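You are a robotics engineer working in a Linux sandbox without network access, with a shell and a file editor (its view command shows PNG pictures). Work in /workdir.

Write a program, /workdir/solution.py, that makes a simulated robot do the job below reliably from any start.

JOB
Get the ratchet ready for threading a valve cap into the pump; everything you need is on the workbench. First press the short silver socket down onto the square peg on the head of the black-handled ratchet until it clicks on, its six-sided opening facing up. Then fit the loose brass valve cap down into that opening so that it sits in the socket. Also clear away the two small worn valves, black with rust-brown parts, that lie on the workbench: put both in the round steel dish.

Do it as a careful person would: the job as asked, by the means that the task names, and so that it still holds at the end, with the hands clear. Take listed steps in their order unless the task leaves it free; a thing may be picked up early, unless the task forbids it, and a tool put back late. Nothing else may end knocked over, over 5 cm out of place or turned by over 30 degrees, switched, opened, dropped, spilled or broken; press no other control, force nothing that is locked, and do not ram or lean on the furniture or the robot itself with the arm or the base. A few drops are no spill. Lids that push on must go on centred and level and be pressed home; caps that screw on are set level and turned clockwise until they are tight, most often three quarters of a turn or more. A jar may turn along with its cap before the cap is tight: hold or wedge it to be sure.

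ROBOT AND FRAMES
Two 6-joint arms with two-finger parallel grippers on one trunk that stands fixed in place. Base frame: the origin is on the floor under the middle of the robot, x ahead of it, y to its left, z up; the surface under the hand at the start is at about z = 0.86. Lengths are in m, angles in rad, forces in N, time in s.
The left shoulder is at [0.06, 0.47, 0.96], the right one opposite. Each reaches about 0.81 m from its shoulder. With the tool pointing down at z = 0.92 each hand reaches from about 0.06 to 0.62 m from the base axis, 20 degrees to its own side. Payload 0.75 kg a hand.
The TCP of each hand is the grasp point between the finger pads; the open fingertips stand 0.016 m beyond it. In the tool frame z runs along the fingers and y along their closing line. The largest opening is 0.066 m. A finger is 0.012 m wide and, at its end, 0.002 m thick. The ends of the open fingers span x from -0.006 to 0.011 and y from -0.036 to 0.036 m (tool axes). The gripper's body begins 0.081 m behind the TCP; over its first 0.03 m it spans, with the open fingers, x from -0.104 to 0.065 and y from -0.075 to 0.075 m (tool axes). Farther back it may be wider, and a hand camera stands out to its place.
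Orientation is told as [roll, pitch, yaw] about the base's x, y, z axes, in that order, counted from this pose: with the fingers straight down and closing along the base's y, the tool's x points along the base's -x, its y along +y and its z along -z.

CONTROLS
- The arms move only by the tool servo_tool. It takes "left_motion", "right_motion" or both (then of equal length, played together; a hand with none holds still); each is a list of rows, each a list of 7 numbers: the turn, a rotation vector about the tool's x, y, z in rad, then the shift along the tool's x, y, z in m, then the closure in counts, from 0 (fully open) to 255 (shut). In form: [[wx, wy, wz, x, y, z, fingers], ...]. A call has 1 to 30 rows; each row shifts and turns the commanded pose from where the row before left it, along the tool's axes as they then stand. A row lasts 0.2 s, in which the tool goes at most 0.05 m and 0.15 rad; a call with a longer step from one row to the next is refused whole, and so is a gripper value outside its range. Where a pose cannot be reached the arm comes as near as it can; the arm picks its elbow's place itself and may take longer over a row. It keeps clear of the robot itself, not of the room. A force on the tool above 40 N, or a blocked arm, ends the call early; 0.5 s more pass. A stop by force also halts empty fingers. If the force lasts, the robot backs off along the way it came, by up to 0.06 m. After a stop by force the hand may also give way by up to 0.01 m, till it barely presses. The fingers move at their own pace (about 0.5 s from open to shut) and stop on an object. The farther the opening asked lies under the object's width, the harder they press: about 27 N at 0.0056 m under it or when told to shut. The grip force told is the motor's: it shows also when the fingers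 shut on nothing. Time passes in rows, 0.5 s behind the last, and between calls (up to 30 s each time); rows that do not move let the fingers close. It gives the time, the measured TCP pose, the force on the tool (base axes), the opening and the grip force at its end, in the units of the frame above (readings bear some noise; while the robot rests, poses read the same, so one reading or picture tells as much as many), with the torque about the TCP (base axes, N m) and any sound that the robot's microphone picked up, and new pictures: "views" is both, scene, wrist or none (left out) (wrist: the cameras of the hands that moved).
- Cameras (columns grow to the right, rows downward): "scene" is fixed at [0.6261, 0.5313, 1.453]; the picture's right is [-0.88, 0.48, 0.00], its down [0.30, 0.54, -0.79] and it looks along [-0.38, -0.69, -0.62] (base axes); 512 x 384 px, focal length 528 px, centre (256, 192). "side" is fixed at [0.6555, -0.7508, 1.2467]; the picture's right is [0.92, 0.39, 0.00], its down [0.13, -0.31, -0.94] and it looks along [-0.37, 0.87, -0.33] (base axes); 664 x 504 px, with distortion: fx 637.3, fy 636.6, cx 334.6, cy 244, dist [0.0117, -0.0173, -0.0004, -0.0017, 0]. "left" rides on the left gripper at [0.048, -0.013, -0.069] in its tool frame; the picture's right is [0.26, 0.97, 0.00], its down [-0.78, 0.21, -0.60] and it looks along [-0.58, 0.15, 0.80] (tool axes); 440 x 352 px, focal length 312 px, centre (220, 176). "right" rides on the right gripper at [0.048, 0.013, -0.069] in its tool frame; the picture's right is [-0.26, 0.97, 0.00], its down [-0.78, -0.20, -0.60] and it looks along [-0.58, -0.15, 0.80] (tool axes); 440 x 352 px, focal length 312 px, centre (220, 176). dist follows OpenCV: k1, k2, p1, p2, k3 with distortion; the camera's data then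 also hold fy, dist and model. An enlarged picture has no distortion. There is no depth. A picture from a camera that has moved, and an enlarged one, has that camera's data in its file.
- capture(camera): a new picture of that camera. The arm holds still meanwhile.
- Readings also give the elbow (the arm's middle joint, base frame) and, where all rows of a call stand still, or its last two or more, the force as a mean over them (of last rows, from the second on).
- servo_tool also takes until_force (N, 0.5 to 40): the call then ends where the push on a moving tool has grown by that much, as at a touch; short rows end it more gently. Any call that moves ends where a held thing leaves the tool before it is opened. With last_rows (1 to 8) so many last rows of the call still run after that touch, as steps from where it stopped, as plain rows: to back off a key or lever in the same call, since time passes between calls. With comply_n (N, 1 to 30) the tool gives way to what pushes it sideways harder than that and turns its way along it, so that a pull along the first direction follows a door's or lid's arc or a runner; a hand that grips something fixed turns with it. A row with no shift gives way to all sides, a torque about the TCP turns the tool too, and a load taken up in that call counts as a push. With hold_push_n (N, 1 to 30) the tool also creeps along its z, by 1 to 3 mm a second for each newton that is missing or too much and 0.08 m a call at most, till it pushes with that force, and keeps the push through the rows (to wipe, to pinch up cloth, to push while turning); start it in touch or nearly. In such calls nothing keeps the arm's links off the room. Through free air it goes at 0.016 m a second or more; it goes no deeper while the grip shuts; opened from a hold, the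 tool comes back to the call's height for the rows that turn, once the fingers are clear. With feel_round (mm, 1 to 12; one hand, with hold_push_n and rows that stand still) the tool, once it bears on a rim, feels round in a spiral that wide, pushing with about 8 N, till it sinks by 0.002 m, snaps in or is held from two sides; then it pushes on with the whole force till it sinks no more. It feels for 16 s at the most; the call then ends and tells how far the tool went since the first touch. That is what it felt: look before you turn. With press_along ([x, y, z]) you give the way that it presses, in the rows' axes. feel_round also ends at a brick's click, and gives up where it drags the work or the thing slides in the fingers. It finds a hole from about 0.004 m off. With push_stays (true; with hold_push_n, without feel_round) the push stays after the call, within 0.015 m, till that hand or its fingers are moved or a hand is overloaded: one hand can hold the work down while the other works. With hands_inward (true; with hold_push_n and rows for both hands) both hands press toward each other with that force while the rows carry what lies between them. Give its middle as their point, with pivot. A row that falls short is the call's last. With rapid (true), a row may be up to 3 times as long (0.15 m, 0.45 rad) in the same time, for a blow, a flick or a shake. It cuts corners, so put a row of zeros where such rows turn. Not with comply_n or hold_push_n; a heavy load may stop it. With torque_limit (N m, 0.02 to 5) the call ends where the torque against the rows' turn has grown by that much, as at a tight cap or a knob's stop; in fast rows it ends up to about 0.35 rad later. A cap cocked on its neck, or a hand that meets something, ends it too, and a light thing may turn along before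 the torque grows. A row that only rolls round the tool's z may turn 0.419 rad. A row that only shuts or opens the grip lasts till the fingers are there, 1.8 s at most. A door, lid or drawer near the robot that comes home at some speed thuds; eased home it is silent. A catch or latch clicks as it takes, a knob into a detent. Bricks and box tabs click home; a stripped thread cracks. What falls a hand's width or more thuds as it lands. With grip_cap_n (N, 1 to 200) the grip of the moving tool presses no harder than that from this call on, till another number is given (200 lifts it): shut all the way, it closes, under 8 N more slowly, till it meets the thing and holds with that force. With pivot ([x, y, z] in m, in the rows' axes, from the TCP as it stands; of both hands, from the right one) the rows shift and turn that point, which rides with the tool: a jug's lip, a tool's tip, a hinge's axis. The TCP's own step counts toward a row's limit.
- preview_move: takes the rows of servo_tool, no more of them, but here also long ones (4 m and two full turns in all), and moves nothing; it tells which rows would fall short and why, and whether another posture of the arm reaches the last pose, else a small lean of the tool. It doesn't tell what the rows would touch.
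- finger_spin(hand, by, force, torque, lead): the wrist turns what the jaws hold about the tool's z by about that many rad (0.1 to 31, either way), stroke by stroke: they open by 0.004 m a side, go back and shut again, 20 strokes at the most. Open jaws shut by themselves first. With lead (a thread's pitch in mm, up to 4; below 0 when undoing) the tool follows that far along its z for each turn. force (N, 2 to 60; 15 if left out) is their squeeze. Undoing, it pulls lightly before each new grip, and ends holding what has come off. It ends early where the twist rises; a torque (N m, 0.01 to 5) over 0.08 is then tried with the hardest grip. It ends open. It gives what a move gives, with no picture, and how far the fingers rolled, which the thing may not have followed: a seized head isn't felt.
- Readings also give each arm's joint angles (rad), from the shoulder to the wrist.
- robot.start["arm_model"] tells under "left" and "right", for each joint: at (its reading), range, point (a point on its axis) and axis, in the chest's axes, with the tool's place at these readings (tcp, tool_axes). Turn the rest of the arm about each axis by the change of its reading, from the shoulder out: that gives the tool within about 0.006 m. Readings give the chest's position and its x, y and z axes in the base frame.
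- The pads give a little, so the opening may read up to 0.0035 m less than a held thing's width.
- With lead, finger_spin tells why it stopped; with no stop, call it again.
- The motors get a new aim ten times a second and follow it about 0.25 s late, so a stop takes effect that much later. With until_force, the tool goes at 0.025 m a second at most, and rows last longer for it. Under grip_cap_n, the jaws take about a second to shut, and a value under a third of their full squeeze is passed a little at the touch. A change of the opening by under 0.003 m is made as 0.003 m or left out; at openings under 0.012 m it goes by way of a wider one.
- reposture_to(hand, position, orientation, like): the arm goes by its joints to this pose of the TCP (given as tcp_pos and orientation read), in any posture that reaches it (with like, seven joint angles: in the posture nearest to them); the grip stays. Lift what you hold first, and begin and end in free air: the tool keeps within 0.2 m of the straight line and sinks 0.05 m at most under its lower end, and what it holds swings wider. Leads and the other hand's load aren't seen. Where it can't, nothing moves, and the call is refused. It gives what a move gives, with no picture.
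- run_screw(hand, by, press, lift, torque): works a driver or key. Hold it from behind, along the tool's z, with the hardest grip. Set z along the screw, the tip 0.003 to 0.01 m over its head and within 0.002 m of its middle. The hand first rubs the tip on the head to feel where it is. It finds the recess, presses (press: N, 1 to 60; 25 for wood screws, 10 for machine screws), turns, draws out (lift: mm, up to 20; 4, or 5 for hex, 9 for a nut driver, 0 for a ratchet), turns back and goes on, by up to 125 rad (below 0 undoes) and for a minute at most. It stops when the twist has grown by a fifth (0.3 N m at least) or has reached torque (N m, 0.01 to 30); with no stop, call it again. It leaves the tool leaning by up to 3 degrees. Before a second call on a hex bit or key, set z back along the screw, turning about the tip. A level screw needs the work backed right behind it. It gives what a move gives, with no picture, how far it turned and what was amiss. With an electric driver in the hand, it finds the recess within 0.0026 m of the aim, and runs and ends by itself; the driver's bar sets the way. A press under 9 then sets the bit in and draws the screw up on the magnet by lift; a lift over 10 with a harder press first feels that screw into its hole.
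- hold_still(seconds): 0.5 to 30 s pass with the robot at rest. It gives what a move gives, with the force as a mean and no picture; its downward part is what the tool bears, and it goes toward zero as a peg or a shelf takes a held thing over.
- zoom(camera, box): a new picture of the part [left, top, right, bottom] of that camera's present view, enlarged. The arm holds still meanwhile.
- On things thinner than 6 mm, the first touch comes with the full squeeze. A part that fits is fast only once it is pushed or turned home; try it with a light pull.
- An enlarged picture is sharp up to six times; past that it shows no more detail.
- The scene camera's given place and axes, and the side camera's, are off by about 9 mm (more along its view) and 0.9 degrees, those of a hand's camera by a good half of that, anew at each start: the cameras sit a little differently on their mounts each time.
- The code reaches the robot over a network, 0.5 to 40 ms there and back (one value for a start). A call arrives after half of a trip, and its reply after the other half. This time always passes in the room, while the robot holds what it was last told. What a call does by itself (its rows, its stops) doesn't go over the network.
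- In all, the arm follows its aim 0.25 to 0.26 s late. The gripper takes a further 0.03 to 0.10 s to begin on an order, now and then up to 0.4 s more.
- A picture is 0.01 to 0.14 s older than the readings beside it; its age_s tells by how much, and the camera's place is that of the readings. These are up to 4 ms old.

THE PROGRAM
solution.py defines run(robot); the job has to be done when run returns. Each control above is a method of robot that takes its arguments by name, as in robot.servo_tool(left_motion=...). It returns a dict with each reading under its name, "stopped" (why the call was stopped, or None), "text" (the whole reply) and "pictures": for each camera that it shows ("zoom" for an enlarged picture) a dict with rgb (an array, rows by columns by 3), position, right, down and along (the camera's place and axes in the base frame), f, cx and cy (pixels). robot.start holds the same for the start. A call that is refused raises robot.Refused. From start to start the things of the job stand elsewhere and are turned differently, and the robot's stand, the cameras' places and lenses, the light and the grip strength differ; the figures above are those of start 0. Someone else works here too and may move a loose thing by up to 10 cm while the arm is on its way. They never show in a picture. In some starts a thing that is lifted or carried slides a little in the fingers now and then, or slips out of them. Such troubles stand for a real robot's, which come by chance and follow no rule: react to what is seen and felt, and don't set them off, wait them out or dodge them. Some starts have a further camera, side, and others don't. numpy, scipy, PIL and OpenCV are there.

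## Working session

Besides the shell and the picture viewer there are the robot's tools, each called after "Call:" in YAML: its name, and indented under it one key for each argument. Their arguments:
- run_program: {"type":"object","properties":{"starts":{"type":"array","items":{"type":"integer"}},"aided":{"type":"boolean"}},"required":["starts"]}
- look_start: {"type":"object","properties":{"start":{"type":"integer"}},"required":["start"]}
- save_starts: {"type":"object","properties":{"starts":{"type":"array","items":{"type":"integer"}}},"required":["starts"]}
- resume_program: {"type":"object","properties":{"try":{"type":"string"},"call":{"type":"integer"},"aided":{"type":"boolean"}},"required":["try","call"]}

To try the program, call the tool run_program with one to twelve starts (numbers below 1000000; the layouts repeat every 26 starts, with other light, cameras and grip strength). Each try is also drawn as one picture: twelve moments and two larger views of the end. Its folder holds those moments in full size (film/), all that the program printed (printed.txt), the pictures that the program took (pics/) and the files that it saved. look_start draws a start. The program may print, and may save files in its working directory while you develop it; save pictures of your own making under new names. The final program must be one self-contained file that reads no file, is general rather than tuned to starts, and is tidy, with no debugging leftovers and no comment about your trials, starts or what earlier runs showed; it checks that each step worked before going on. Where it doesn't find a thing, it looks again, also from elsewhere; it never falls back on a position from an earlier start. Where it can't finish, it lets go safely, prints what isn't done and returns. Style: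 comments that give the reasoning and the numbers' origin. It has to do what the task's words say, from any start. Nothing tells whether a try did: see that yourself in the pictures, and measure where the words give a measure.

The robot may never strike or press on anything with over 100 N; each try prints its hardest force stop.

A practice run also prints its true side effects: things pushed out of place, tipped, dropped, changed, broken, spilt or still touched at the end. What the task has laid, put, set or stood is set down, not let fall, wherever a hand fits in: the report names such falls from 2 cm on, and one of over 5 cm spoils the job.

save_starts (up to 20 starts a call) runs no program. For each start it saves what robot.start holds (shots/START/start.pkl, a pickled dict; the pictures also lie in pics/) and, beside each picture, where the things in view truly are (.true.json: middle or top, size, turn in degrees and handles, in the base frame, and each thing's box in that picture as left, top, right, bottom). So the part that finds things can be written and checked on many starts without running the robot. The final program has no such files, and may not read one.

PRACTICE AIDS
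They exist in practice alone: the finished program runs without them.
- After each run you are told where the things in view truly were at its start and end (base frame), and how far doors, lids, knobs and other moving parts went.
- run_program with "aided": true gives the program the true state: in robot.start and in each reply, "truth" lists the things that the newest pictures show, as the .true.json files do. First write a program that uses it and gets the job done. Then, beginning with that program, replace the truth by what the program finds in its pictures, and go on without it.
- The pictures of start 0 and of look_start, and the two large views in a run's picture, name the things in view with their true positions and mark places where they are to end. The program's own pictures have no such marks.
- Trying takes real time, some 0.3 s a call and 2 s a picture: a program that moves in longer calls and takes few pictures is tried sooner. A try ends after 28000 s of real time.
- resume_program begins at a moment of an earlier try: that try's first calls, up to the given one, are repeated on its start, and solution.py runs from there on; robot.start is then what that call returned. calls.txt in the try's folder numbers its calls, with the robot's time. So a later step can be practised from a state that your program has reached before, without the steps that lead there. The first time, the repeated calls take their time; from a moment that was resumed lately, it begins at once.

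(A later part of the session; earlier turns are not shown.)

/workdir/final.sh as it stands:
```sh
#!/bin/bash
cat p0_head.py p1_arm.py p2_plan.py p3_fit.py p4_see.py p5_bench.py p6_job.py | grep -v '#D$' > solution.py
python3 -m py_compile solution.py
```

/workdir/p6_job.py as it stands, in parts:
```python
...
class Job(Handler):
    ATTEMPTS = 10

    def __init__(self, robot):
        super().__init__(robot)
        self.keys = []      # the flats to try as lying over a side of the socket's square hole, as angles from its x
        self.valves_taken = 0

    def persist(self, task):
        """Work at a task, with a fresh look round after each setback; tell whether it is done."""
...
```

```bash
cd /workdir && sed -i 's/    ATTEMPTS = 10/    ATTEMPTS = 14/' p6_job.py && ./final.sh && awk 'length>120' solution.py; python3 -m pyflakes solution.py; wc solution.py; grep -n '#D\|truth\|open(\|log(\|NOW\[' solution.py | head; sed -n 1,330p solution.py
```

```text
  1847  12774 100013 solution.py
608:        level = np.log(self.rgb + 10)
989:    level = np.log(sample(view.rgb, view.pixels(points)).mean(2) + 10)
1160:                       "rgb": np.exp(np.mean([np.log(picture["rgb"] + 10.0) for picture in pictures], axis=0)) - 10}
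"""Press the socket onto the ratchet, seat the valve cap in it, put the two worn valves in the dish.

Lengths are in m and angles in rad; places are in the base frame unless a name says otherwise.
"""
from contextlib import suppress
from dataclasses import dataclass, field, replace
from functools import cached_property, lru_cache, partial
from itertools import product

import cv2
import numpy as np

UP = np.array([0.0, 0.0, 1.0])
# From the job sheet:
BENCH = 0.86                                # the height of the bench top
FINGERS_DOWN = np.diag([-1.0, 1.0, -1.0])   # the tool's axes at orientation [0, 0, 0]
FULL_OPENING = 0.066
FINGERTIP = 0.016                           # the fingertips' place along the tool's z
HOLD = np.array([0.0, 0.0, 0.010])          # the middle of the fingers' hold, in the tool frame


class Setback(Exception):
    """A step did not come off; the job looks again and goes on from what it sees."""


def turn(vector):
    """The rotation matrix of a rotation vector."""
    return cv2.Rodrigues(np.asarray(vector, float))[0]


def turn_vector(matrix):
    """The rotation vector of a rotation matrix."""
    sine = np.array([matrix[2, 1] - matrix[1, 2], matrix[0, 2] - matrix[2, 0], matrix[1, 0] - matrix[0, 1]]) / 2
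    size, cosine = np.linalg.norm(sine), (np.trace(matrix) - 1) / 2
    if cosine < -0.99:          # near a half turn the sine no longer gives the axis
        return cv2.Rodrigues(matrix)[0].ravel()
    return sine * np.arctan2(size, cosine) / max(size, 1e-12)


def hand_axes(yaw, lean):
    """Tool axes with the camera looking toward yaw and the fingers leaning that way from the vertical."""
    return turn([0, 0, yaw]) @ turn([0, -lean, 0]) @ FINGERS_DOWN


def heading(yaw):
    """The level unit vector of a yaw, or those of several."""
    return np.stack([np.cos(yaw), np.sin(yaw), np.zeros_like(yaw)], -1)


def bearing(vector):
    """The yaw of a vector."""
    return np.arctan2(vector[1], vector[0])


def nearest(angle, reference, period):
    """Of the angles that equal this one up to the period, the one nearest to the reference."""
    return reference + (angle - reference + period / 2) % period - period / 2


def angle_between(a, b):
    return float(np.arccos(np.clip(a @ b, -1, 1)))


def span(a, b):
    """The distance between two places, seen from above."""
    return float(np.hypot(a[0] - b[0], a[1] - b[1]))


# ---------------------------------------------------------------- arms

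class Arm:
    """One arm, moved so that its soft joints end where they are wanted.

    Each joint stops short of its command, by an amount that depends on the way it last moved (friction) and on
    its load. The commands therefore carry an offset for each joint; the offsets are learned as the arm works.
    """

    JOINTS = [0, 1, 3, 4, 5, 6]                         # the third of the seven readings is a fixed joint
    SIDE = np.array([1, 1, 1, 1, -1, 1.0])              # the way each joint makes a fine approach
    RUN_UP = np.array([5, 10, 12, 8, 22, 8]) * 1e-3     # a little more than each joint's slack
    LAG = np.array([3, 9, 8, 4, -7, 2]) * 1e-3          # the usual command less reading after a move toward SIDE
    LAG_SPREAD = np.array([10, 20, 20, 30, 14, 35]) * 1e-3      # how far from that it is found to lie in free air
    WRIST_TO_TCP = 0.2
    REACH = 0.6                                         # of the wrist; upper arm and forearm make 0.606 together

    def __init__(self, robot, name):
        self.robot, self.name = robot, name
        self.mirror = -1 if name == "left" else 1       # the sense of the first and last joint
        model = robot.start["arm_model"][name]
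        chest, axes = np.array(robot.start["chest position"]), np.array(robot.start["chest axes"])
        self.home = np.array(model["at"])[self.JOINTS]
        self.ranges = np.array(model["range"])[self.JOINTS]
        self.pivots = np.array(model["point"])[self.JOINTS] @ axes + chest
        self.hinges = np.array(model["axis"])[self.JOINTS] @ axes
        self.hinges /= np.linalg.norm(self.hinges, axis=1)[:, None]
        self.home_tcp = np.array(model["tcp"]) @ axes + chest
        self.home_axes = turn(turn_vector((np.array(model["tool_axes"]) @ axes).T))
        self.shoulder = self.pivots[1]
        self.lag = self.LAG
        self.closure = 0.0
        self.at_rest = True
        self.clicked = False                            # set when the microphone hears something snap home
        self.mishaps = []                               # poses at which something went wrong, and the cost of a repeat
        self.read(robot.start)
        self.command = self.tcp, self.axes
        self.restart_path()

    def call(self, control, **arguments):
        """Use one of the robot's controls, with an ear to the microphone."""
        try:
            reply = control(**arguments)
        except self.robot.Refused as refusal:
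            raise Setback(f"the robot refused a call ({refusal})") from refusal
        self.clicked |= "snap" in reply["text"]
        return reply

    def read(self, reply):
        self.force = np.array(reply[self.name + "_contact_force"])
        self.tcp = np.array(reply[self.name + "_tcp_pos"])
        roll, pitch, yaw = reply[self.name + "_orientation"]
        self.axes = turn([0, 0, yaw]) @ turn([0, pitch, 0]) @ turn([roll, 0, 0]) @ FINGERS_DOWN
        self.opening = reply[self.name + "_opening"]
        self.q = self.inverse(self.tcp, self.axes, np.array(reply[self.name + "_joint angles"])[self.JOINTS])

    def forward(self, q):
        """The TCP, the tool's axes and the Jacobian at these joint angles."""
        rotation, shift, hinges, pivots = np.eye(3), np.zeros(3), [], []
        for hinge, pivot, angle in zip(self.hinges, self.pivots, q - self.home):
            hinges.append(rotation @ hinge)
            pivots.append(rotation @ pivot + shift)
            rotation = rotation @ turn(hinge * angle)
            shift = pivots[-1] - rotation @ pivot
        tcp, hinges = rotation @ self.home_tcp + shift, np.array(hinges)
        return tcp, rotation @ self.home_axes, np.vstack([np.cross(hinges, tcp - np.array(pivots)).T, hinges.T])

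    def inverse(self, tcp, axes, q):
        """The joint angles for a pose, by damped Newton steps from q."""
        for _ in range(30):
            at, turned, jacobian = self.forward(q)
            error = np.r_[tcp - at, turn_vector(axes @ turned.T)]
            if np.abs(error).max() < 1e-6:
                break
            step = np.linalg.solve(jacobian.T @ jacobian + 1e-6 * np.eye(6), jacobian.T @ error)
            q = q + step * min(1, 0.3 / np.abs(step).max())
            q[2] = max(q[2], 0.3)       # the elbow is straight at 0.2; past that it would flip
        return q

    def stretch(self, tcp, axes):
        """How far the wrist is from the shoulder at this pose."""
        return np.linalg.norm(tcp - self.WRIST_TO_TCP * axes[:, 2] - self.shoulder)

    def joints_toward(self, tcp, axes, q):
        """The joint angles for a pose near q. One that would straighten the arm is first drawn back, level."""
        arm = tcp - self.WRIST_TO_TCP * axes[:, 2] - self.shoulder
        excess = np.hypot(*arm[:2]) - np.sqrt(self.REACH ** 2 - arm[2] ** 2)
        return self.inverse(tcp - max(0.0, excess) * heading(bearing(arm)), axes, q)

    def posture(self, tcp, axes):
        """The elbow-up joint angles for a pose, or None if it is near a joint's end or a straight wrist."""
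        if not 0.22 < self.stretch(tcp, axes) < self.REACH:
            return None
        out = bearing(tcp - self.WRIST_TO_TCP * axes[:, 2] - self.shoulder)
        roll = out - nearest(bearing(axes[:, 1]) - np.pi / 2, out, 2 * np.pi)
        q = self.inverse(tcp, axes, np.array([self.mirror * out, 0.3, 1.1, 0, 1.0, self.mirror * roll]))
        inside = np.all(q > self.ranges[:, 0] + 0.08) and np.all(q < self.ranges[:, 1] - 0.08)
        reached = np.linalg.norm(self.forward(q)[0] - tcp) < 1e-4
        return q if inside and reached and q[4] > 0.25 and abs(q[3]) < 1.6 else None

    def back_lag(self, q):
        """The offsets after a move against SIDE: friction reverses, and at the shoulder it grows with the reach."""
        tcp, axes, _ = self.forward(q)
        reach = span(tcp - self.WRIST_TO_TCP * axes[:, 2], self.shoulder)
        return self.lag - self.SIDE * np.array([7, 8 + 70 * reach, 15, 7, 14, 7]) * 1e-3

    def restart_path(self):
        """Let the next path begin where the arm is, without whatever push it has on."""
        self.wanted = self.q
        ends = self.lag, self.back_lag(self.q)
        self.offset = np.clip(self.commanded_joints() - self.q, np.minimum(*ends), np.maximum(*ends))

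    def commanded_joints(self):
        return self.inverse(*self.command, self.q)

    def play(self, aims):
        """Command these joint angles one after the other, as rows within the limits of a row and of a call."""
        rows, poses = [], []
        tcp, axes = self.command
        for aim in aims:
            to_tcp, to_axes, _ = self.forward(aim)
            shift, spin = to_tcp - tcp, turn_vector(axes.T @ to_axes)
            parts = 1 + int(max(np.linalg.norm(shift) / 0.048, np.linalg.norm(spin) / 0.145))
            for _ in range(parts):
                rows.append([*(spin / parts).tolist(), *(axes.T @ shift / parts).tolist(), self.closure])
                tcp, axes = tcp + shift / parts, axes @ turn(spin / parts)
                poses.append((tcp, axes))
        for first in range(0, len(rows), 30):
            self.send(rows[first:first + 30])
            self.command = poses[first:first + 30][-1]

    def send(self, rows):
        reply = self.call(self.robot.servo_tool, **{self.name + "_motion": rows})
        self.read(reply)
        self.at_rest = False
        if reply["stopped"]:
            self.command = self.tcp, self.axes          # a stop makes the measured pose the commanded one
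            self.restart_path()
            if "left the tool" in reply["stopped"]:
                raise Setback(reply["stopped"])
            self.bump(reply["stopped"])

    def bump(self, reason):
        """Give up a move that has met something. Keep the pose in mind, but not offsets that may have come from it."""
        self.mishaps.append((self.tcp, self.axes, 40))
        self.lag = self.LAG
        raise Setback(reason)

    def aims_along(self, postures):
        """The commands that take the joints through these postures; a joint that reverses takes up its slack first."""
        aims = []
        for q in postures:
            way = (q - self.wanted) * self.SIDE
            offset = np.where(way > 0.0007, self.lag, np.where(way < -0.0007, self.back_lag(q), self.offset))
            if np.abs(offset - self.offset).max() > 0.004:
                aims.append(self.wanted + offset)
            self.wanted, self.offset = q, offset
            aims.append(q + offset)
        return aims

    def postures_along(self, poses):
        postures = [self.wanted]
        for tcp, axes in poses:
            postures.append(self.joints_toward(tcp, axes, postures[-1]))
        return postures[1:]

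    def follow(self, poses):
        """Go through these closely spaced poses, to a millimetre or two."""
        self.play(self.aims_along(self.postures_along(poses)))

    def shift(self, vector, step=0.02):
        """Go straight by this vector from where the tool is, at one step a row."""
        self.restart_path()
        parts = int(np.ceil(np.linalg.norm(vector) / step))
        self.follow([(self.tcp + np.array(vector) * (k + 1) / parts, self.axes) for k in range(parts)])

    def route(self, tcp, axes, step, bow):
        """The poses on the way to this one, along a line whose middle is bowed out by the given vector.

        The tool turns on it as it would with all joints moving evenly, which keeps the wrist off its ends.
        """
        goal = self.posture(tcp, axes)
        if goal is None:
            raise Setback("a pose is out of reach")
        parts = 1 + int(max(np.linalg.norm(tcp - self.tcp) / step, np.abs(goal - self.q).max() / 0.12))
        return [(self.tcp + part * (tcp - self.tcp) + np.sin(np.pi * part) * bow,
                 self.forward(self.q + part * (goal - self.q))[1])
                for part in np.arange(1, parts + 1) / parts]

    def travel(self, route, height):
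        """Go up to the height, along the route but no lower than that, and down to its end."""
        if self.tcp[2] < height - 0.004:
            self.shift((height - self.tcp[2]) * UP)
        self.restart_path()
        self.follow([(np.r_[tcp[:2], max(tcp[2], height)], axes) for tcp, axes in route])
        if route[-1][0][2] < height - 0.002:
            self.shift(route[-1][0] - self.tcp)

    def place(self, tcp, axes, tolerance=0.001, tries=3):
        """Settle on a nearby pose: every joint comes up to it from its SIDE, where its lag is repeatable."""
        for _ in range(tries):
            q = self.joints_toward(tcp, axes, self.q)
            self.restart_path()
            back = self.aims_along([q - self.SIDE * self.RUN_UP])[-1]
            self.play([back, back, q + self.lag - self.SIDE * self.RUN_UP / 2, q + self.lag])
            lag = np.clip(self.commanded_joints() - self.q, self.LAG - self.LAG_SPREAD, self.LAG + self.LAG_SPREAD)
            self.lag = self.lag + 0.7 * (lag - self.lag)
            if np.linalg.norm((self.tcp - tcp) * [1, 1, 0.5]) < tolerance:
                break
        if np.linalg.norm(self.tcp - self.forward(q)[0]) > 0.008:       # in free air a second try comes within 4 mm
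            self.bump("something is in the hand's way")
        self.wanted, self.offset = q, self.commanded_joints() - q      # a path from here reverses no joint needlessly

    def lower(self, tcp, axes, beyond=0.0, step=0.004):
        """Go straight down to the pose and so far beyond it, unless the tool is held back; tell whether it was."""
        start = self.forward(self.wanted)[0][2] - tcp[2]
        for height in np.linspace(start, -beyond, 2 + int(max(0.0, start + beyond) / step))[1:]:
            self.follow([(tcp + (height + part * step) * UP, axes) for part in (0.4, 0)])
            if self.tcp[2] - tcp[2] > height + 0.003:       # in free air it keeps within 2 mm
                return True
        return False

    def press(self, most, lowest):
        """Push straight down, a few newtons more each time, until it snaps or the force or the height is reached.

        Each joint is commanded on by the torque that a downward force puts on it, so the push has no sideways part.
        """
        for _ in range(11):
            if self.clicked or self.force[2] > most or self.tcp[2] < lowest:
                break
            self.play([self.commanded_joints() - 0.015 * self.forward(self.q)[2][2]])

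    def twist(self, angle):
        """Turn the tool about the vertical through the fingers' hold, keeping whatever push the arm has on."""
        step = np.linalg.solve(self.forward(self.q)[2], np.r_[np.cross(UP, -self.axes @ HOLD), UP])
        self.play([self.commanded_joints() + step * angle * part / 3 for part in (1, 2, 3)])

    def ease(self):
        """Take off whatever push the arm has on."""
        self.restart_path()
        self.follow([(self.tcp, self.axes)])

    def fingers(self, opening):
        self.closure = float(np.clip(255 * (1 - opening / FULL_OPENING), 0, 255))
        self.send([[0, 0, 0, 0, 0, 0, self.closure]])


# ---------------------------------------------------------------- things and room for the hand

@dataclass
class Kind:
    profile: list       # radius and height of the corners of its outline from the side, from the foot up
    width: float        # between the fingers
    grip: float         # how far from its foot the middle of the fingers' hold belongs
    period: float       # the turn about its axis after which it looks the same
    lying: tuple        # the tilts from the vertical at which it can rest on its side
    glint: float        # how high over the bench its brightest part is

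    @property
    def height(self):
        return self.profile[-1][1]
python3.13: No module named pyflakes
```

Call:
run_program:
  starts: [200,201,202,203,204,205,206,207,208,209,210,211]

```text
start 200: the program ran to its end; ended at 237 s after 246 calls; force stops 0; side effects: none; picture: runs/073_start200/film.png
truly, at the start (base frame, m): ratchet wrench drive middle [0.31, 0.042, 0.887], turned to -0.0 degrees (shut 0.0, open 360.0); brass valve cap middle [0.472, 0.064, 0.873], turned 81.0 degrees; wrench socket middle [0.46, 0.183, 0.876], turned -49.0 degrees; worn valve middle [0.419, 0.04, 0.869], turned -172.0 degrees; steel parts dish middle [0.365, -0.173, 0.881], turned 127.0 degrees; worn valve middle [0.361, -0.005, 0.869], turned -57.0 degrees; ratchet wrench middle [0.31, 0.153, 0.874], turned -90.0 degrees; ratchet wrench reversing dial middle [0.31, 0.042, 0.863], turned to -0.0 degrees (shut 0.0, open 40.0); coupler sleeve middle [0.568, 0.218, 1.209], slid to -0.0 (shut 0.0, open 0.005); wheel middle [0.543, -0.084, 0.962], turned to -0.0 degrees (shut 0.0, open 360.0); on button middle [0.566, -0.112, 1.214], slid to -0.0 (shut 0.0, open 0.004); relief valve middle [0.63, 0.061, 1.144], turned 0.0 degrees; brass blanking plug middle [0.635, 0.083, 1.208], turned 0.0 degrees; pressure knob middle [0.639, 0.218, 1.279], turned to 0.0 degrees (shut 0.0, open 330.0); flat screwdriver middle [0.502, 0.467, 0.87], turned 1.0 degrees
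truly, at the end (base frame, m): ratchet wrench drive middle [0.313, 0.043, 0.887], turned to 0.0 degrees (shut 0.0, open 360.0); brass valve cap middle [0.312, 0.041, 0.91], turned 37.0 degrees; wrench socket middle [0.313, 0.043, 0.898], turned -83.0 degrees; worn valve middle [0.352, -0.199, 0.883], turned -172.0 degrees; steel parts dish middle [0.365, -0.173, 0.881], turned 127.0 degrees; worn valve middle [0.375, -0.152, 0.883], turned -56.0 degrees; ratchet wrench middle [0.312, 0.153, 0.874], turned -89.0 degrees; coupler sleeve middle [0.568, 0.218, 1.209], slid to -0.0 (shut 0.0, open 0.005); on button middle [0.566, -0.112, 1.214], slid to -0.0 (shut 0.0, open 0.004); ratchet wrench reversing dial middle [0.313, 0.043, 0.863], turned to 0.0 degrees (shut 0.0, open 40.0); wheel middle [0.543, -0.084, 0.962], turned to -0.0 degrees (shut 0.0, open 360.0); pressure knob middle [0.639, 0.218, 1.279], turned to 0.0 degrees (shut 0.0, open 330.0); relief valve middle [0.63, 0.061, 1.144], turned 0.0 degrees; brass blanking plug middle [0.635, 0.083, 1.208], turned 0.0 degrees
truly, parts that move: ratchet wrench drive turns from 0 (shut) to 360 (open) degrees: -0 at the start, -0.1 to -0 on the way, 0 at the end; ratchet wrench reversing dial turns from 0 (shut) to 40 (open) degrees: -0 at the start, -0 to 0.2 on the way, 0 at the end; coupler sleeve slides from 0 (shut) to 5 (open) mm: -0 at the start, -0 to -0 on the way, -0 at the end; wheel turns from 0 (shut) to 360 (open) degrees: -0 at the start, -0 to -0 on the way, -0 at the end; on button slides from 0 (shut) to 4 (open) mm: -0 at the start, -0 to -0 on the way, -0 at the end; pressure knob turns from 0 (shut) to 330 (open) degrees: 0 at the start, 0 to 0 on the way, 0 at the end; torque setting grip turns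 from 0 (shut) to 300 (open) degrees: 0 at the start, 0 to 0 on the way, 0 at the end; test button slides from 0 (shut) to 3 (open) mm: -0 at the start, -0 to -0 on the way, -0 at the end
Done: the socket has clicked on, the cap sits in it, and both valves are in the dish.

start 201: the program ran to its end; ended at 303 s after 293 calls; force stops 0; side effects: none; picture: runs/073_start201/film.png
truly, at the start (base frame, m): ratchet wrench drive middle [0.31, -0.008, 0.887], turned to -0.0 degrees (shut 0.0, open 360.0); brass valve cap middle [0.429, 0.041, 0.873], turned -12.0 degrees; wrench socket middle [0.466, 0.21, 0.876], turned -14.0 degrees; worn valve middle [0.473, -0.13, 0.869], turned 72.0 degrees; steel parts dish middle [0.345, -0.262, 0.881], turned -8.0 degrees; worn valve middle [0.384, -0.062, 0.869], turned 30.0 degrees; ratchet wrench middle [0.31, 0.103, 0.874], turned -90.0 degrees; ratchet wrench reversing dial middle [0.31, -0.008, 0.863], turned to -0.0 degrees (shut 0.0, open 40.0); wheel middle [0.543, -0.134, 0.962], turned to -0.0 degrees (shut 0.0, open 360.0); off button middle [0.566, -0.162, 1.194], slid to -0.0 (shut 0.0, open 0.004); on button middle [0.566, -0.162, 1.214], slid to -0.0 (shut 0.0, open 0.004); coupler sleeve middle [0.568, 0.168, 1.209], slid to -0.0 (shut 0.0, open 0.005); relief valve middle [0.63, 0.011, 1.144], turned 0.0 degrees; brass blanking plug middle [0.635, 0.033, 1.208], turned 0.0 degrees; warning tag middle [0.639, -0.305, 1.099], turned to -0.0 degrees (shut 0.0, open 80.0); pressure knob middle [0.639, 0.168, 1.279], turned to 0.0 degrees (shut 0.0, open 330.0)
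truly, at the end (base frame, m): ratchet wrench drive middle [0.311, -0.008, 0.887], turned to -0.1 degrees (shut 0.0, open 360.0); brass valve cap middle [0.311, -0.006, 0.91], turned -24.0 degrees; wrench socket middle [0.311, -0.008, 0.898], turned -84.0 degrees; worn valve middle [0.37, -0.286, 0.883], turned 71.0 degrees; steel parts dish middle [0.345, -0.262, 0.881], turned -8.0 degrees; worn valve middle [0.355, -0.238, 0.883], turned 29.0 degrees; ratchet wrench middle [0.31, 0.103, 0.874], turned -90.0 degrees; off button middle [0.566, -0.162, 1.194], slid to -0.0 (shut 0.0, open 0.004); coupler sleeve middle [0.568, 0.168, 1.209], slid to -0.0 (shut 0.0, open 0.005); on button middle [0.566, -0.162, 1.214], slid to -0.0 (shut 0.0, open 0.004); flat screwdriver middle [0.502, 0.418, 0.87], turned 1.0 degrees; wheel middle [0.543, -0.134, 0.962], turned to -0.0 degrees (shut 0.0, open 360.0); torque setting grip middle [0.398, 0.509, 0.874], turned to 0.0 degrees (shut 0.0, open 300.0); warning tag middle [0.639, -0.305, 1.099], turned to -0.0 degrees (shut 0.0, open 80.0); ratchet wrench reversing dial middle [0.311, -0.008, 0.863], turned to 0.0 degrees (shut 0.0, open 40.0); long-nose pliers middle [0.403, 0.587, 0.866], turned 8.0 degrees
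truly, parts that move: ratchet wrench drive turns from 0 (shut) to 360 (open) degrees: -0 at the start, -0.1 to -0 on the way, -0.1 at the end; ratchet wrench reversing dial turns from 0 (shut) to 40 (open) degrees: -0 at the start, -0 to 0.1 on the way, 0 at the end; wheel turns from 0 (shut) to 360 (open) degrees: -0 at the start, -0 to -0 on the way, -0 at the end; off button slides from 0 (shut) to 4 (open) mm: -0 at the start, -0 to -0 on the way, -0 at the end; on button slides from 0 (shut) to 4 (open) mm: -0 at the start, -0 to -0 on the way, -0 at the end; coupler sleeve slides from 0 (shut) to 5 (open) mm: -0 at the start, -0 to -0 on the way, -0 at the end; warning tag turns from 0 (shut) to 80 (open) degrees: -0 at the start, -0 to -0 on the way, -0 at the end; pressure knob turns from 0 (shut) to 330 (open) degrees: 0 at the start, 0 to 0 on the way, 0 at the end
Looking again: the cap has been moved.
Done: the socket has clicked on, the cap sits in it, and both valves are in the dish.

start 202: the program ran to its end; ended at 266 s after 259 calls; force stops 0; side effects: none; picture: runs/073_start202/film.png
truly, at the start (base frame, m): ratchet wrench drive middle [0.36, -0.008, 0.887], turned to -0.0 degrees (shut 0.0, open 360.0); brass valve cap middle [0.516, 0.031, 0.873], turned 122.0 degrees; wrench socket middle [0.455, 0.291, 0.876], turned 114.0 degrees; worn valve middle [0.415, -0.06, 0.869], turned 129.0 degrees; steel parts dish middle [0.448, -0.234, 0.881], turned 3.0 degrees; worn valve middle [0.529, -0.103, 0.869], turned 37.0 degrees; ratchet wrench middle [0.36, 0.103, 0.874], turned -90.0 degrees; coupler sleeve middle [0.618, 0.168, 1.209], slid to -0.0 (shut 0.0, open 0.005); wheel middle [0.593, -0.134, 0.962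], turned to -0.0 degrees (shut 0.0, open 360.0); off button middle [0.616, -0.162, 1.194], slid to -0.0 (shut 0.0, open 0.004); on button middle [0.616, -0.162, 1.214], slid to -0.0 (shut 0.0, open 0.004); flat screwdriver middle [0.552, 0.417, 0.87], turned 1.0 degrees; relief valve middle [0.68, 0.011, 1.144], turned 0.0 degrees; pressure knob middle [0.689, 0.168, 1.279], turned to 0.0 degrees (shut 0.0, open 330.0); brass blanking plug middle [0.685, 0.033, 1.208], turned 0.0 degrees; torque setting grip middle [0.449, 0.509, 0.874], turned to 0.0 degrees (shut 0.0, open 300.0)
truly, at the end (base frame, m): ratchet wrench drive middle [0.363, -0.009, 0.887], turned to 1.9 degrees (shut 0.0, open 360.0); brass valve cap middle [0.361, -0.01, 0.91], turned 94.0 degrees; wrench socket middle [0.363, -0.009, 0.898], turned 98.0 degrees; worn valve middle [0.457, -0.214, 0.883], turned 129.0 degrees; steel parts dish middle [0.448, -0.234, 0.881], turned 3.0 degrees; worn valve middle [0.437, -0.251, 0.883], turned 99.0 degrees; ratchet wrench middle [0.361, 0.102, 0.874], turned -89.0 degrees; flat screwdriver middle [0.552, 0.417, 0.87], turned 1.0 degrees; coupler sleeve middle [0.618, 0.168, 1.209], slid to -0.0 (shut 0.0, open 0.005); off button middle [0.616, -0.162, 1.194], slid to -0.0 (shut 0.0, open 0.004); on button middle [0.616, -0.162, 1.214], slid to -0.0 (shut 0.0, open 0.004); torque setting grip middle [0.449, 0.509, 0.874], turned to 0.0 degrees (shut 0.0, open 300.0); wheel middle [0.593, -0.134, 0.962], turned to -0.0 degrees (shut 0.0, open 360.0); warning tag middle [0.689, -0.306, 1.099], turned to -0.0 degrees (shut 0.0, open 80.0)
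truly, parts that move: ratchet wrench drive turns from 0 (shut) to 360 (open) degrees: -0 at the start, -0.1 to 1.9 on the way, 1.9 at the end; coupler sleeve slides from 0 (shut) to 5 (open) mm: -0 at the start, -0 to -0 on the way, -0 at the end; wheel turns from 0 (shut) to 360 (open) degrees: -0 at the start, -0 to -0 on the way, -0 at the end; off button slides from 0 (shut) to 4 (open) mm: -0 at the start, -0 to -0 on the way, -0 at the end; on button slides from 0 (shut) to 4 (open) mm: -0 at the start, -0 to -0 on the way, -0 at the end; pressure knob turns from 0 (shut) to 330 (open) degrees: 0 at the start, 0 to 0 on the way, 0 at the end; torque setting grip turns from 0 (shut) to 300 (open) degrees: 0 at the start, 0 to 0 on the way, 0 at the end; warning tag turns from 0 (shut) to 80 (open) degrees: -0 at the start, -0 to -0 on the way, -0 at the end
Done: the socket has clicked on, the cap sits in it, and both valves are in the dish.

start 203: the program ran to its end; ended at 291 s after 287 calls; force stops 0; side effects: none; picture: runs/073_start203/film.png
truly, at the start (base frame, m): ratchet wrench drive middle [0.36, 0.042, 0.887], turned to -0.0 degrees (shut 0.0, open 360.0); brass valve cap middle [0.493, 0.053, 0.873], turned 128.0 degrees; wrench socket middle [0.493, 0.191, 0.876], turned 174.0 degrees; worn valve middle [0.44, 0.01, 0.869], turned -163.0 degrees; steel parts dish middle [0.447, -0.213, 0.881], turned 129.0 degrees; worn valve middle [0.403, 0.198, 0.869], turned -106.0 degrees; ratchet wrench middle [0.36, 0.153, 0.874], turned -90.0 degrees; ratchet wrench reversing dial middle [0.36, 0.042, 0.863], turned to -0.0 degrees (shut 0.0, open 40.0); wheel middle [0.593, -0.084, 0.962], turned to -0.0 degrees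 (shut 0.0, open 360.0); off button middle [0.616, -0.112, 1.194], slid to -0.0 (shut 0.0, open 0.004); flat screwdriver middle [0.552, 0.467, 0.87], turned 1.0 degrees; pressure knob middle [0.689, 0.218, 1.279], turned to 0.0 degrees (shut 0.0, open 330.0); warning tag middle [0.689, -0.256, 1.099], turned to -0.0 degrees (shut 0.0, open 80.0)
truly, at the end (base frame, m): ratchet wrench drive middle [0.362, 0.041, 0.887], turned to -0.0 degrees (shut 0.0, open 360.0); brass valve cap middle [0.363, 0.04, 0.909], turned 66.0 degrees; wrench socket middle [0.362, 0.041, 0.898], turned -174.0 degrees; worn valve middle [0.473, -0.193, 0.883], turned 166.0 degrees; steel parts dish middle [0.447, -0.213, 0.881], turned 130.0 degrees; worn valve middle [0.441, -0.231, 0.883], turned -139.0 degrees; ratchet wrench middle [0.361, 0.152, 0.874], turned -89.0 degrees; ratchet wrench reversing dial middle [0.362, 0.041, 0.863], turned to 0.1 degrees (shut 0.0, open 40.0); flat screwdriver middle [0.552, 0.467, 0.87], turned 1.0 degrees; off button middle [0.616, -0.112, 1.194], slid to -0.0 (shut 0.0, open 0.004); torque setting grip middle [0.449, 0.559, 0.874], turned to 0.0 degrees (shut 0.0, open 300.0); wheel middle [0.593, -0.084, 0.962], turned to -0.0 degrees (shut 0.0, open 360.0); warning tag middle [0.689, -0.256, 1.099], turned to -0.0 degrees (shut 0.0, open 80.0)
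truly, parts that move: ratchet wrench drive turns from 0 (shut) to 360 (open) degrees: -0 at the start, -0.1 to -0 on the way, -0 at the end; ratchet wrench reversing dial turns from 0 (shut) to 40 (open) degrees: -0 at the start, -0 to 0.2 on the way, 0.1 at the end; wheel turns from 0 (shut) to 360 (open) degrees: -0 at the start, -0 to -0 on the way, -0 at the end; off button slides from 0 (shut) to 4 (open) mm: -0 at the start, -0 to -0 on the way, -0 at the end; pressure knob turns from 0 (shut) to 330 (open) degrees: 0 at the start, 0 to 0 on the way, 0 at the end; warning tag turns from 0 (shut) to 80 (open) degrees: -0 at the start, -0 to -0 on the way, -0 at the end; torque setting grip turns from 0 (shut) to 300 (open) degrees: 0 at the start, 0 to 0 on the way, 0 at the end; torque wrench drive turns from 0 (shut) to 360 (open) degrees: 0 at the start, 0 to 0 on the way, 0 at the end
Done: the socket has clicked on, the cap sits in it, and both valves are in the dish.

start 204: the program ran to its end; ended at 282 s after 277 calls; force stops 0; side effects: none; picture: runs/073_start204/film.png
truly, at the start (base frame, m): ratchet wrench drive middle [0.31, 0.042, 0.887], turned to -0.0 degrees (shut 0.0, open 360.0); brass valve cap middle [0.4, 0.127, 0.873], turned 115.0 degrees; wrench socket middle [0.454, 0.32, 0.876], turned 170.0 degrees; worn valve middle [0.462, -0.016, 0.869], turned -5.0 degrees; steel parts dish middle [0.42, -0.137, 0.881], turned -92.0 degrees; worn valve middle [0.371, 0.014, 0.869], turned 49.0 degrees; ratchet wrench middle [0.31, 0.153, 0.874], turned -90.0 degrees; wheel middle [0.543, -0.084, 0.962], turned to -0.0 degrees (shut 0.0, open 360.0); coupler sleeve middle [0.568, 0.218, 1.209], slid to -0.0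 (shut 0.0, open 0.005); off button middle [0.566, -0.112, 1.194], slid to -0.0 (shut 0.0, open 0.004); on button middle [0.566, -0.112, 1.214], slid to -0.0 (shut 0.0, open 0.004); flat screwdriver middle [0.502, 0.467, 0.87], turned 1.0 degrees; relief valve middle [0.63, 0.061, 1.144], turned 0.0 degrees; torque setting grip middle [0.399, 0.559, 0.874], turned to 0.0 degrees (shut 0.0, open 300.0); pressure knob middle [0.639, 0.218, 1.279], turned to 0.0 degrees (shut 0.0, open 330.0); brass blanking plug middle [0.635, 0.083, 1.208], turned 0.0 degrees
truly, at the end (base frame, m): ratchet wrench drive middle [0.313, 0.041, 0.887], turned to -0.1 degrees (shut 0.0, open 360.0); brass valve cap middle [0.314, 0.039, 0.91], turned 95.0 degrees; wrench socket middle [0.313, 0.041, 0.898], turned 96.0 degrees; worn valve middle [0.406, -0.157, 0.883], turned 41.0 degrees; steel parts dish middle [0.42, -0.137, 0.881], turned -92.0 degrees; worn valve middle [0.449, -0.097, 0.883], turned -6.0 degrees; ratchet wrench middle [0.312, 0.152, 0.874], turned -89.0 degrees; coupler sleeve middle [0.568, 0.218, 1.209], slid to -0.0 (shut 0.0, open 0.005); off button middle [0.566, -0.112, 1.194], slid to -0.0 (shut 0.0, open 0.004); on button middle [0.566, -0.112, 1.214], slid to -0.0 (shut 0.0, open 0.004); flat screwdriver middle [0.502, 0.467, 0.87], turned 1.0 degrees; warning tag middle [0.639, -0.256, 1.099], turned to -0.0 degrees (shut 0.0, open 80.0); wheel middle [0.543, -0.084, 0.962], turned to -0.0 degrees (shut 0.0, open 360.0); pressure knob middle [0.639, 0.218, 1.279], turned to 0.0 degrees (shut 0.0, open 330.0); relief valve middle [0.63, 0.061, 1.144], turned 0.0 degrees; brass blanking plug middle [0.635, 0.083, 1.208], turned 0.0 degrees
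truly, parts that move: ratchet wrench drive turns from 0 (shut) to 360 (open) degrees: -0 at the start, -0.1 to -0 on the way, -0.1 at the end; wheel turns from 0 (shut) to 360 (open) degrees: -0 at the start, -0 to -0 on the way, -0 at the end; coupler sleeve slides from 0 (shut) to 5 (open) mm: -0 at the start, -0 to -0 on the way, -0 at the end; off button slides from 0 (shut) to 4 (open) mm: -0 at the start, -0 to -0 on the way, -0 at the end; on button slides from 0 (shut) to 4 (open) mm: -0 at the start, -0 to -0 on the way, -0 at the end; torque setting grip turns from 0 (shut) to 300 (open) degrees: 0 at the start, 0 to 0 on the way, 0 at the end; pressure knob turns from 0 (shut) to 330 (open) degrees: 0 at the start, 0 to 0 on the way, 0 at the end; warning tag turns from 0 (shut) to 80 (open) degrees: -0 at the start, -0 to -0 on the way, -0 at the end
Done: the socket has clicked on, the cap sits in it, and both valves are in the dish.

start 205: the program ran to its end; ended at 267 s after 267 calls; force stops 0; side effects: none; picture: runs/073_start205/film.png
truly, at the start (base frame, m): ratchet wrench drive middle [0.31, 0.042, 0.887], turned to -0.0 degrees (shut 0.0, open 360.0); brass valve cap middle [0.408, 0.141, 0.873], turned 46.0 degrees; wrench socket middle [0.45, 0.259, 0.876], turned 136.0 degrees; worn valve middle [0.416, -0.054, 0.869], turned -34.0 degrees; steel parts dish middle [0.33, -0.217, 0.881], turned 140.0 degrees; worn valve middle [0.427, 0.055, 0.869], turned -44.0 degrees; ratchet wrench middle [0.31, 0.153, 0.874], turned -90.0 degrees; ratchet wrench reversing dial middle [0.31, 0.042, 0.863], turned to -0.0 degrees (shut 0.0, open 40.0); wheel middle [0.543, -0.084, 0.962], turned to -0.0 degrees (shut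 0.0, open 360.0); coupler sleeve middle [0.568, 0.218, 1.209], slid to -0.0 (shut 0.0, open 0.005); off button middle [0.566, -0.112, 1.194], slid to -0.0 (shut 0.0, open 0.004); on button middle [0.566, -0.112, 1.214], slid to -0.0 (shut 0.0, open 0.004); relief valve middle [0.63, 0.061, 1.144], turned 0.0 degrees; pressure knob middle [0.639, 0.218, 1.279], turned to 0.0 degrees (shut 0.0, open 330.0); flat screwdriver middle [0.502, 0.467, 0.87], turned 1.0 degrees; warning tag middle [0.639, -0.256, 1.099], turned to -0.0 degrees (shut 0.0, open 80.0)
truly, at the end (base frame, m): ratchet wrench drive middle [0.31, 0.041, 0.887], turned to 0.2 degrees (shut 0.0, open 360.0); brass valve cap middle [0.309, 0.04, 0.91], turned 36.0 degrees; wrench socket middle [0.31, 0.041, 0.898], turned 96.0 degrees; worn valve middle [0.336, -0.191, 0.883], turned -23.0 degrees; steel parts dish middle [0.33, -0.217, 0.881], turned 140.0 degrees; worn valve middle [0.315, -0.232, 0.883], turned -11.0 degrees; ratchet wrench middle [0.31, 0.152, 0.874], turned -90.0 degrees; coupler sleeve middle [0.568, 0.218, 1.209], slid to -0.0 (shut 0.0, open 0.005); off button middle [0.566, -0.112, 1.194], slid to -0.0 (shut 0.0, open 0.004); on button middle [0.566, -0.112, 1.214], slid to -0.0 (shut 0.0, open 0.004); flat screwdriver middle [0.502, 0.467, 0.87], turned 1.0 degrees; warning tag middle [0.639, -0.256, 1.099], turned to -0.0 degrees (shut 0.0, open 80.0); ratchet wrench reversing dial middle [0.31, 0.041, 0.863], turned to 0.0 degrees (shut 0.0, open 40.0); wheel middle [0.543, -0.084, 0.962], turned to -0.0 degrees (shut 0.0, open 360.0); torque setting grip middle [0.399, 0.559, 0.874], turned to 0.0 degrees (shut 0.0, open 300.0); pressure knob middle [0.639, 0.218,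 1.279], turned to 0.0 degrees (shut 0.0, open 330.0)
truly, parts that move: ratchet wrench drive turns from 0 (shut) to 360 (open) degrees: -0 at the start, -0 to 0.2 on the way, 0.2 at the end; ratchet wrench reversing dial turns from 0 (shut) to 40 (open) degrees: -0 at the start, -0 to -0 on the way, 0 at the end; wheel turns from 0 (shut) to 360 (open) degrees: -0 at the start, -0 to -0 on the way, -0 at the end; coupler sleeve slides from 0 (shut) to 5 (open) mm: -0 at the start, -0 to -0 on the way, -0 at the end; off button slides from 0 (shut) to 4 (open) mm: -0 at the start, -0 to -0 on the way, -0 at the end; on button slides from 0 (shut) to 4 (open) mm: -0 at the start, -0 to -0 on the way, -0 at the end; pressure knob turns from 0 (shut) to 330 (open) degrees: 0 at the start, 0 to 0 on the way, 0 at the end; warning tag turns from 0 (shut) to 80 (open) degrees: -0 at the start, -0 to -0 on the way, -0 at the end
Done: the socket has clicked on, the cap sits in it, and both valves are in the dish.

start 206: the program ran to its end; ended at 283 s after 267 calls; force stops 0; side effects: none; picture: runs/073_start206/film.png
truly, at the start (base frame, m): ratchet wrench drive middle [0.31, -0.008, 0.887], turned to -0.0 degrees (shut 0.0, open 360.0); brass valve cap middle [0.418, 0.093, 0.873], turned -50.0 degrees; wrench socket middle [0.428, 0.183, 0.876], turned 0.0 degrees; worn valve middle [0.37, 0.028, 0.869], turned -122.0 degrees; steel parts dish middle [0.421, -0.208, 0.881], turned -76.0 degrees; worn valve middle [0.474, 0.028, 0.869], turned 38.0 degrees; ratchet wrench middle [0.31, 0.103, 0.874], turned -90.0 degrees; ratchet wrench reversing dial middle [0.31, -0.008, 0.863], turned to -0.0 degrees (shut 0.0, open 40.0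); wheel middle [0.543, -0.134, 0.962], turned to -0.0 degrees (shut 0.0, open 360.0); coupler sleeve middle [0.568, 0.168, 1.209], slid to -0.0 (shut 0.0, open 0.005); flat screwdriver middle [0.502, 0.418, 0.87], turned 1.0 degrees; warning tag middle [0.639, -0.305, 1.099], turned to -0.0 degrees (shut 0.0, open 80.0); pressure knob middle [0.639, 0.168, 1.279], turned to 0.0 degrees (shut 0.0, open 330.0)
truly, at the end (base frame, m): ratchet wrench drive middle [0.312, -0.009, 0.887], turned to 0.3 degrees (shut 0.0, open 360.0); brass valve cap middle [0.311, -0.011, 0.91], turned -54.0 degrees; wrench socket middle [0.312, -0.009, 0.898], turned 7.0 degrees; worn valve middle [0.439, -0.166, 0.883], turned 158.0 degrees; steel parts dish middle [0.421, -0.208, 0.881], turned -76.0 degrees; worn valve middle [0.43, -0.221, 0.883], turned -22.0 degrees; ratchet wrench middle [0.311, 0.102, 0.874], turned -89.0 degrees; coupler sleeve middle [0.568, 0.168, 1.209], slid to -0.0 (shut 0.0, open 0.005); wheel middle [0.543, -0.134, 0.962], turned to -0.0 degrees (shut 0.0, open 360.0); warning tag middle [0.639, -0.305, 1.099], turned to -0.0 degrees (shut 0.0, open 80.0); ratchet wrench reversing dial middle [0.312, -0.009, 0.863], turned to 0.1 degrees (shut 0.0, open 40.0); pressure knob middle [0.639, 0.168, 1.279], turned to 0.0 degrees (shut 0.0, open 330.0)
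truly, parts that move: ratchet wrench drive turns from 0 (shut) to 360 (open) degrees: -0 at the start, -0.1 to 0.3 on the way, 0.3 at the end; ratchet wrench reversing dial turns from 0 (shut) to 40 (open) degrees: -0 at the start, -0 to 0.1 on the way, 0.1 at the end; wheel turns from 0 (shut) to 360 (open) degrees: -0 at the start, -0 to -0 on the way, -0 at the end; coupler sleeve slides from 0 (shut) to 5 (open) mm: -0 at the start, -0 to -0 on the way, -0 at the end; warning tag turns from 0 (shut) to 80 (open) degrees: -0 at the start, -0 to -0 on the way, -0 at the end; pressure knob turns from 0 (shut) to 330 (open) degrees: 0 at the start, 0 to 0 on the way, 0 at the end; torque setting grip turns from 0 (shut) to 300 (open) degrees: 0 at the start, 0 to 0 on the way, 0 at the end; pliers handle turns from 0 (shut) to 24 (open) degrees: 16 at the start, 16 to 16 on the way, 16 at the end
Done: the socket has clicked on, the cap sits in it, and both valves are in the dish.

start 207: the program ran to its end; ended at 312 s after 293 calls; force stops 0; side effects: none; picture: runs/073_start207/film.png
truly, at the start (base frame, m): ratchet wrench drive middle [0.31, 0.042, 0.887], turned to -0.0 degrees (shut 0.0, open 360.0); brass valve cap middle [0.261, 0.199, 0.873], turned 66.0 degrees; wrench socket middle [0.397, 0.317, 0.876], turned -3.0 degrees; worn valve middle [0.454, 0.096, 0.869], turned 119.0 degrees; steel parts dish middle [0.35, -0.109, 0.881], turned -43.0 degrees; worn valve middle [0.48, -0.045, 0.869], turned -164.0 degrees; ratchet wrench middle [0.31, 0.153, 0.874], turned -90.0 degrees; coupler sleeve middle [0.568, 0.218, 1.209], slid to -0.0 (shut 0.0, open 0.005); flat screwdriver middle [0.502, 0.468, 0.87], turned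 1.0 degrees; ratchet wrench reversing dial middle [0.31, 0.042, 0.863], turned to -0.0 degrees (shut 0.0, open 40.0); relief valve middle [0.63, 0.061, 1.144], turned 0.0 degrees; brass blanking plug middle [0.635, 0.083, 1.208], turned 0.0 degrees; warning tag middle [0.639, -0.255, 1.099], turned to -0.0 degrees (shut 0.0, open 80.0); torque wrench middle [0.575, 0.55, 0.874], turned -3.0 degrees; wheel middle [0.543, -0.084, 0.962], turned to -0.0 degrees (shut 0.0, open 360.0); off button middle [0.566, -0.112, 1.194], slid to -0.0 (shut 0.0, open 0.004)
truly, at the end (base frame, m): ratchet wrench drive middle [0.312, 0.04, 0.887], turned to -0.1 degrees (shut 0.0, open 360.0); brass valve cap middle [0.313, 0.038, 0.91], turned 37.0 degrees; wrench socket middle [0.312, 0.04, 0.898], turned -85.0 degrees; worn valve middle [0.346, -0.087, 0.883], turned 121.0 degrees; steel parts dish middle [0.35, -0.109, 0.881], turned -42.0 degrees; worn valve middle [0.37, -0.131, 0.883], turned 167.0 degrees; ratchet wrench middle [0.311, 0.151, 0.874], turned -90.0 degrees; coupler sleeve middle [0.568, 0.218, 1.209], slid to -0.0 (shut 0.0, open 0.005); off button middle [0.566, -0.112, 1.194], slid to -0.0 (shut 0.0, open 0.004); on button middle [0.566, -0.112, 1.214], slid to -0.0 (shut 0.0, open 0.004); flat screwdriver middle [0.502, 0.468, 0.87], turned 1.0 degrees; warning tag middle [0.639, -0.255, 1.099], turned to -0.0 degrees (shut 0.0, open 80.0); ratchet wrench reversing dial middle [0.312, 0.04, 0.863], turned to 0.3 degrees (shut 0.0, open 40.0); wheel middle [0.543, -0.084, 0.962], turned to -0.0 degrees (shut 0.0, open 360.0); relief valve middle [0.63, 0.061, 1.144], turned 0.0 degrees; brass blanking plug middle [0.635, 0.083, 1.208], turned 0.0 degrees
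truly, parts that move: ratchet wrench drive turns from 0 (shut) to 360 (open) degrees: -0 at the start, -0.1 to -0 on the way, -0.1 at the end; coupler sleeve slides from 0 (shut) to 5 (open) mm: -0 at the start, -0 to -0 on the way, -0 at the end; ratchet wrench reversing dial turns from 0 (shut) to 40 (open) degrees: -0 at the start, -0 to 0.3 on the way, 0.3 at the end; warning tag turns from 0 (shut) to 80 (open) degrees: -0 at the start, -0 to -0 on the way, -0 at the end; wheel turns from 0 (shut) to 360 (open) degrees: -0 at the start, -0 to -0 on the way, -0 at the end; off button slides from 0 (shut) to 4 (open) mm: -0 at the start, -0 to -0 on the way, -0 at the end; on button slides from 0 (shut) to 4 (open) mm: -0 at the start, -0 to -0 on the way, -0 at the end; torque setting grip turns from 0 (shut) to 300 (open) degrees: 0 at the start, 0 to 0 on the way, 0 at the end
Looking again: the cap is not where it was.
Done: the socket has clicked on, the cap sits in it, and both valves are in the dish.

start 208: the program ran to its end; ended at 314 s after 292 calls; force stops 0; side effects: none; picture: runs/073_start208/film.png
truly, at the start (base frame, m): ratchet wrench drive middle [0.36, 0.042, 0.887], turned to -0.0 degrees (shut 0.0, open 360.0); brass valve cap middle [0.516, 0.066, 0.873], turned -172.0 degrees; wrench socket middle [0.417, 0.13, 0.876], turned -42.0 degrees; worn valve middle [0.41, -0.048, 0.869], turned 50.0 degrees; steel parts dish middle [0.414, -0.218, 0.881], turned -31.0 degrees; worn valve middle [0.412, 0.04, 0.869], turned -33.0 degrees; ratchet wrench middle [0.36, 0.153, 0.874], turned -90.0 degrees; ratchet wrench reversing dial middle [0.36, 0.042, 0.863], turned to -0.0 degrees (shut 0.0, open 40.0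); coupler sleeve middle [0.618, 0.218, 1.209], slid to -0.0 (shut 0.0, open 0.005); off button middle [0.616, -0.112, 1.194], slid to -0.0 (shut 0.0, open 0.004); on button middle [0.616, -0.112, 1.214], slid to -0.0 (shut 0.0, open 0.004); wheel middle [0.593, -0.084, 0.962], turned to -0.0 degrees (shut 0.0, open 360.0); relief valve middle [0.68, 0.061, 1.144], turned 0.0 degrees; brass blanking plug middle [0.685, 0.083, 1.208], turned 0.0 degrees; flat screwdriver middle [0.552, 0.468, 0.87], turned 1.0 degrees; pressure knob middle [0.689, 0.218, 1.279], turned to 0.0 degrees (shut 0.0, open 330.0)
truly, at the end (base frame, m): ratchet wrench drive middle [0.362, 0.041, 0.887], turned to 0.5 degrees (shut 0.0, open 360.0); brass valve cap middle [0.363, 0.04, 0.91], turned -175.0 degrees; wrench socket middle [0.362, 0.041, 0.898], turned 6.0 degrees; worn valve middle [0.403, -0.235, 0.883], turned 63.0 degrees; steel parts dish middle [0.414, -0.218, 0.881], turned -31.0 degrees; worn valve middle [0.431, -0.195, 0.883], turned -129.0 degrees; ratchet wrench middle [0.361, 0.152, 0.874], turned -89.0 degrees; coupler sleeve middle [0.618, 0.218, 1.209], slid to -0.0 (shut 0.0, open 0.005); ratchet wrench reversing dial middle [0.362, 0.041, 0.863], turned to 0.1 degrees (shut 0.0, open 40.0); flat screwdriver middle [0.552, 0.468, 0.87], turned 1.0 degrees; off button middle [0.616, -0.112, 1.194], slid to -0.0 (shut 0.0, open 0.004); on button middle [0.616, -0.112, 1.214], slid to -0.0 (shut 0.0, open 0.004); torque setting grip middle [0.448, 0.559, 0.874], turned to 0.0 degrees (shut 0.0, open 300.0); wheel middle [0.593, -0.084, 0.962], turned to -0.0 degrees (shut 0.0, open 360.0); warning tag middle [0.689, -0.255, 1.099], turned to -0.0 degrees (shut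 0.0, open 80.0)
truly, parts that move: ratchet wrench drive turns from 0 (shut) to 360 (open) degrees: -0 at the start, -0.1 to 0.5 on the way, 0.5 at the end; ratchet wrench reversing dial turns from 0 (shut) to 40 (open) degrees: -0 at the start, -0 to 0.1 on the way, 0.1 at the end; coupler sleeve slides from 0 (shut) to 5 (open) mm: -0 at the start, -0 to -0 on the way, -0 at the end; off button slides from 0 (shut) to 4 (open) mm: -0 at the start, -0 to -0 on the way, -0 at the end; on button slides from 0 (shut) to 4 (open) mm: -0 at the start, -0 to -0 on the way, -0 at the end; wheel turns from 0 (shut) to 360 (open) degrees: -0 at the start, -0 to -0 on the way, -0 at the end; pressure knob turns from 0 (shut) to 330 (open) degrees: 0 at the start, 0 to 0 on the way, 0 at the end; warning tag turns from 0 (shut) to 80 (open) degrees: -0 at the start, -0 to -0 on the way, -0 at the end
Looking again: the socket is not where it was.
Done: the socket has clicked on, the cap sits in it, and both valves are in the dish.

start 209: the program ran to its end; ended at 270 s after 263 calls; force stops 0; side effects: none; picture: runs/073_start209/film.png
truly, at the start (base frame, m): ratchet wrench drive middle [0.31, -0.058, 0.887], turned to -0.0 degrees (shut 0.0, open 360.0); brass valve cap middle [0.459, 0.075, 0.873], turned -94.0 degrees; wrench socket middle [0.449, 0.008, 0.876], turned 50.0 degrees; worn valve middle [0.417, -0.053, 0.869], turned 163.0 degrees; steel parts dish middle [0.38, -0.228, 0.881], turned 1.0 degrees; worn valve middle [0.471, -0.048, 0.869], turned -9.0 degrees; ratchet wrench middle [0.31, 0.053, 0.874], turned -90.0 degrees; wheel middle [0.543, -0.184, 0.962], turned to -0.0 degrees (shut 0.0, open 360.0); coupler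 sleeve middle [0.568, 0.118, 1.209], slid to -0.0 (shut 0.0, open 0.005); off button middle [0.566, -0.212, 1.194], slid to -0.0 (shut 0.0, open 0.004); on button middle [0.566, -0.212, 1.214], slid to -0.0 (shut 0.0, open 0.004); flat screwdriver middle [0.502, 0.367, 0.87], turned 1.0 degrees
truly, at the end (base frame, m): ratchet wrench drive middle [0.312, -0.059, 0.887], turned to 1.0 degrees (shut 0.0, open 360.0); brass valve cap middle [0.312, -0.062, 0.91], turned -144.0 degrees; wrench socket middle [0.312, -0.059, 0.898], turned 96.0 degrees; worn valve middle [0.39, -0.206, 0.883], turned 163.0 degrees; steel parts dish middle [0.38, -0.228, 0.881], turned 1.0 degrees; worn valve middle [0.368, -0.247, 0.883], turned 44.0 degrees; off button middle [0.566, -0.212, 1.194], slid to -0.0 (shut 0.0, open 0.004); on button middle [0.566, -0.212, 1.214], slid to -0.0 (shut 0.0, open 0.004); flat screwdriver middle [0.502, 0.367, 0.87], turned 1.0 degrees; torque setting grip middle [0.399, 0.459, 0.874], turned to 0.0 degrees (shut 0.0, open 300.0); wheel middle [0.543, -0.184, 0.962], turned to -0.0 degrees (shut 0.0, open 360.0); ratchet wrench middle [0.311, 0.052, 0.874], turned -89.0 degrees; coupler sleeve middle [0.568, 0.118, 1.209], slid to -0.0 (shut 0.0, open 0.005); long-nose pliers middle [0.403, 0.537, 0.866], turned 8.0 degrees; pliers handle middle [0.378, 0.57, 0.866], turned to 16.0 degrees (shut 0.0, open 24.0); torque wrench middle [0.575, 0.45, 0.874], turned -3.0 degrees
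truly, parts that move: ratchet wrench drive turns from 0 (shut) to 360 (open) degrees: -0 at the start, -0.1 to 1 on the way, 1 at the end; wheel turns from 0 (shut) to 360 (open) degrees: -0 at the start, -0 to -0 on the way, -0 at the end; coupler sleeve slides from 0 (shut) to 5 (open) mm: -0 at the start, -0 to -0 on the way, -0 at the end; off button slides from 0 (shut) to 4 (open) mm: -0 at the start, -0 to -0 on the way, -0 at the end; on button slides from 0 (shut) to 4 (open) mm: -0 at the start, -0 to -0 on the way, -0 at the end; torque setting grip turns from 0 (shut) to 300 (open) degrees: 0 at the start, 0 to 0 on the way, 0 at the end; pliers handle turns from 0 (shut) to 24 (open) degrees: 16 at the start, 16 to 16 on the way, 16 at the end; ratchet wrench reversing dial turns from 0 (shut) to 40 (open) degrees: -0 at the start, -0 to -0 on the way, 0 at the end
Done: the socket has clicked on, the cap sits in it, and both valves are in the dish.

start 210: the program ran to its end; ended at 535 s after 493 calls; force stops 0; side effects: none; picture: runs/073_start210/film.png
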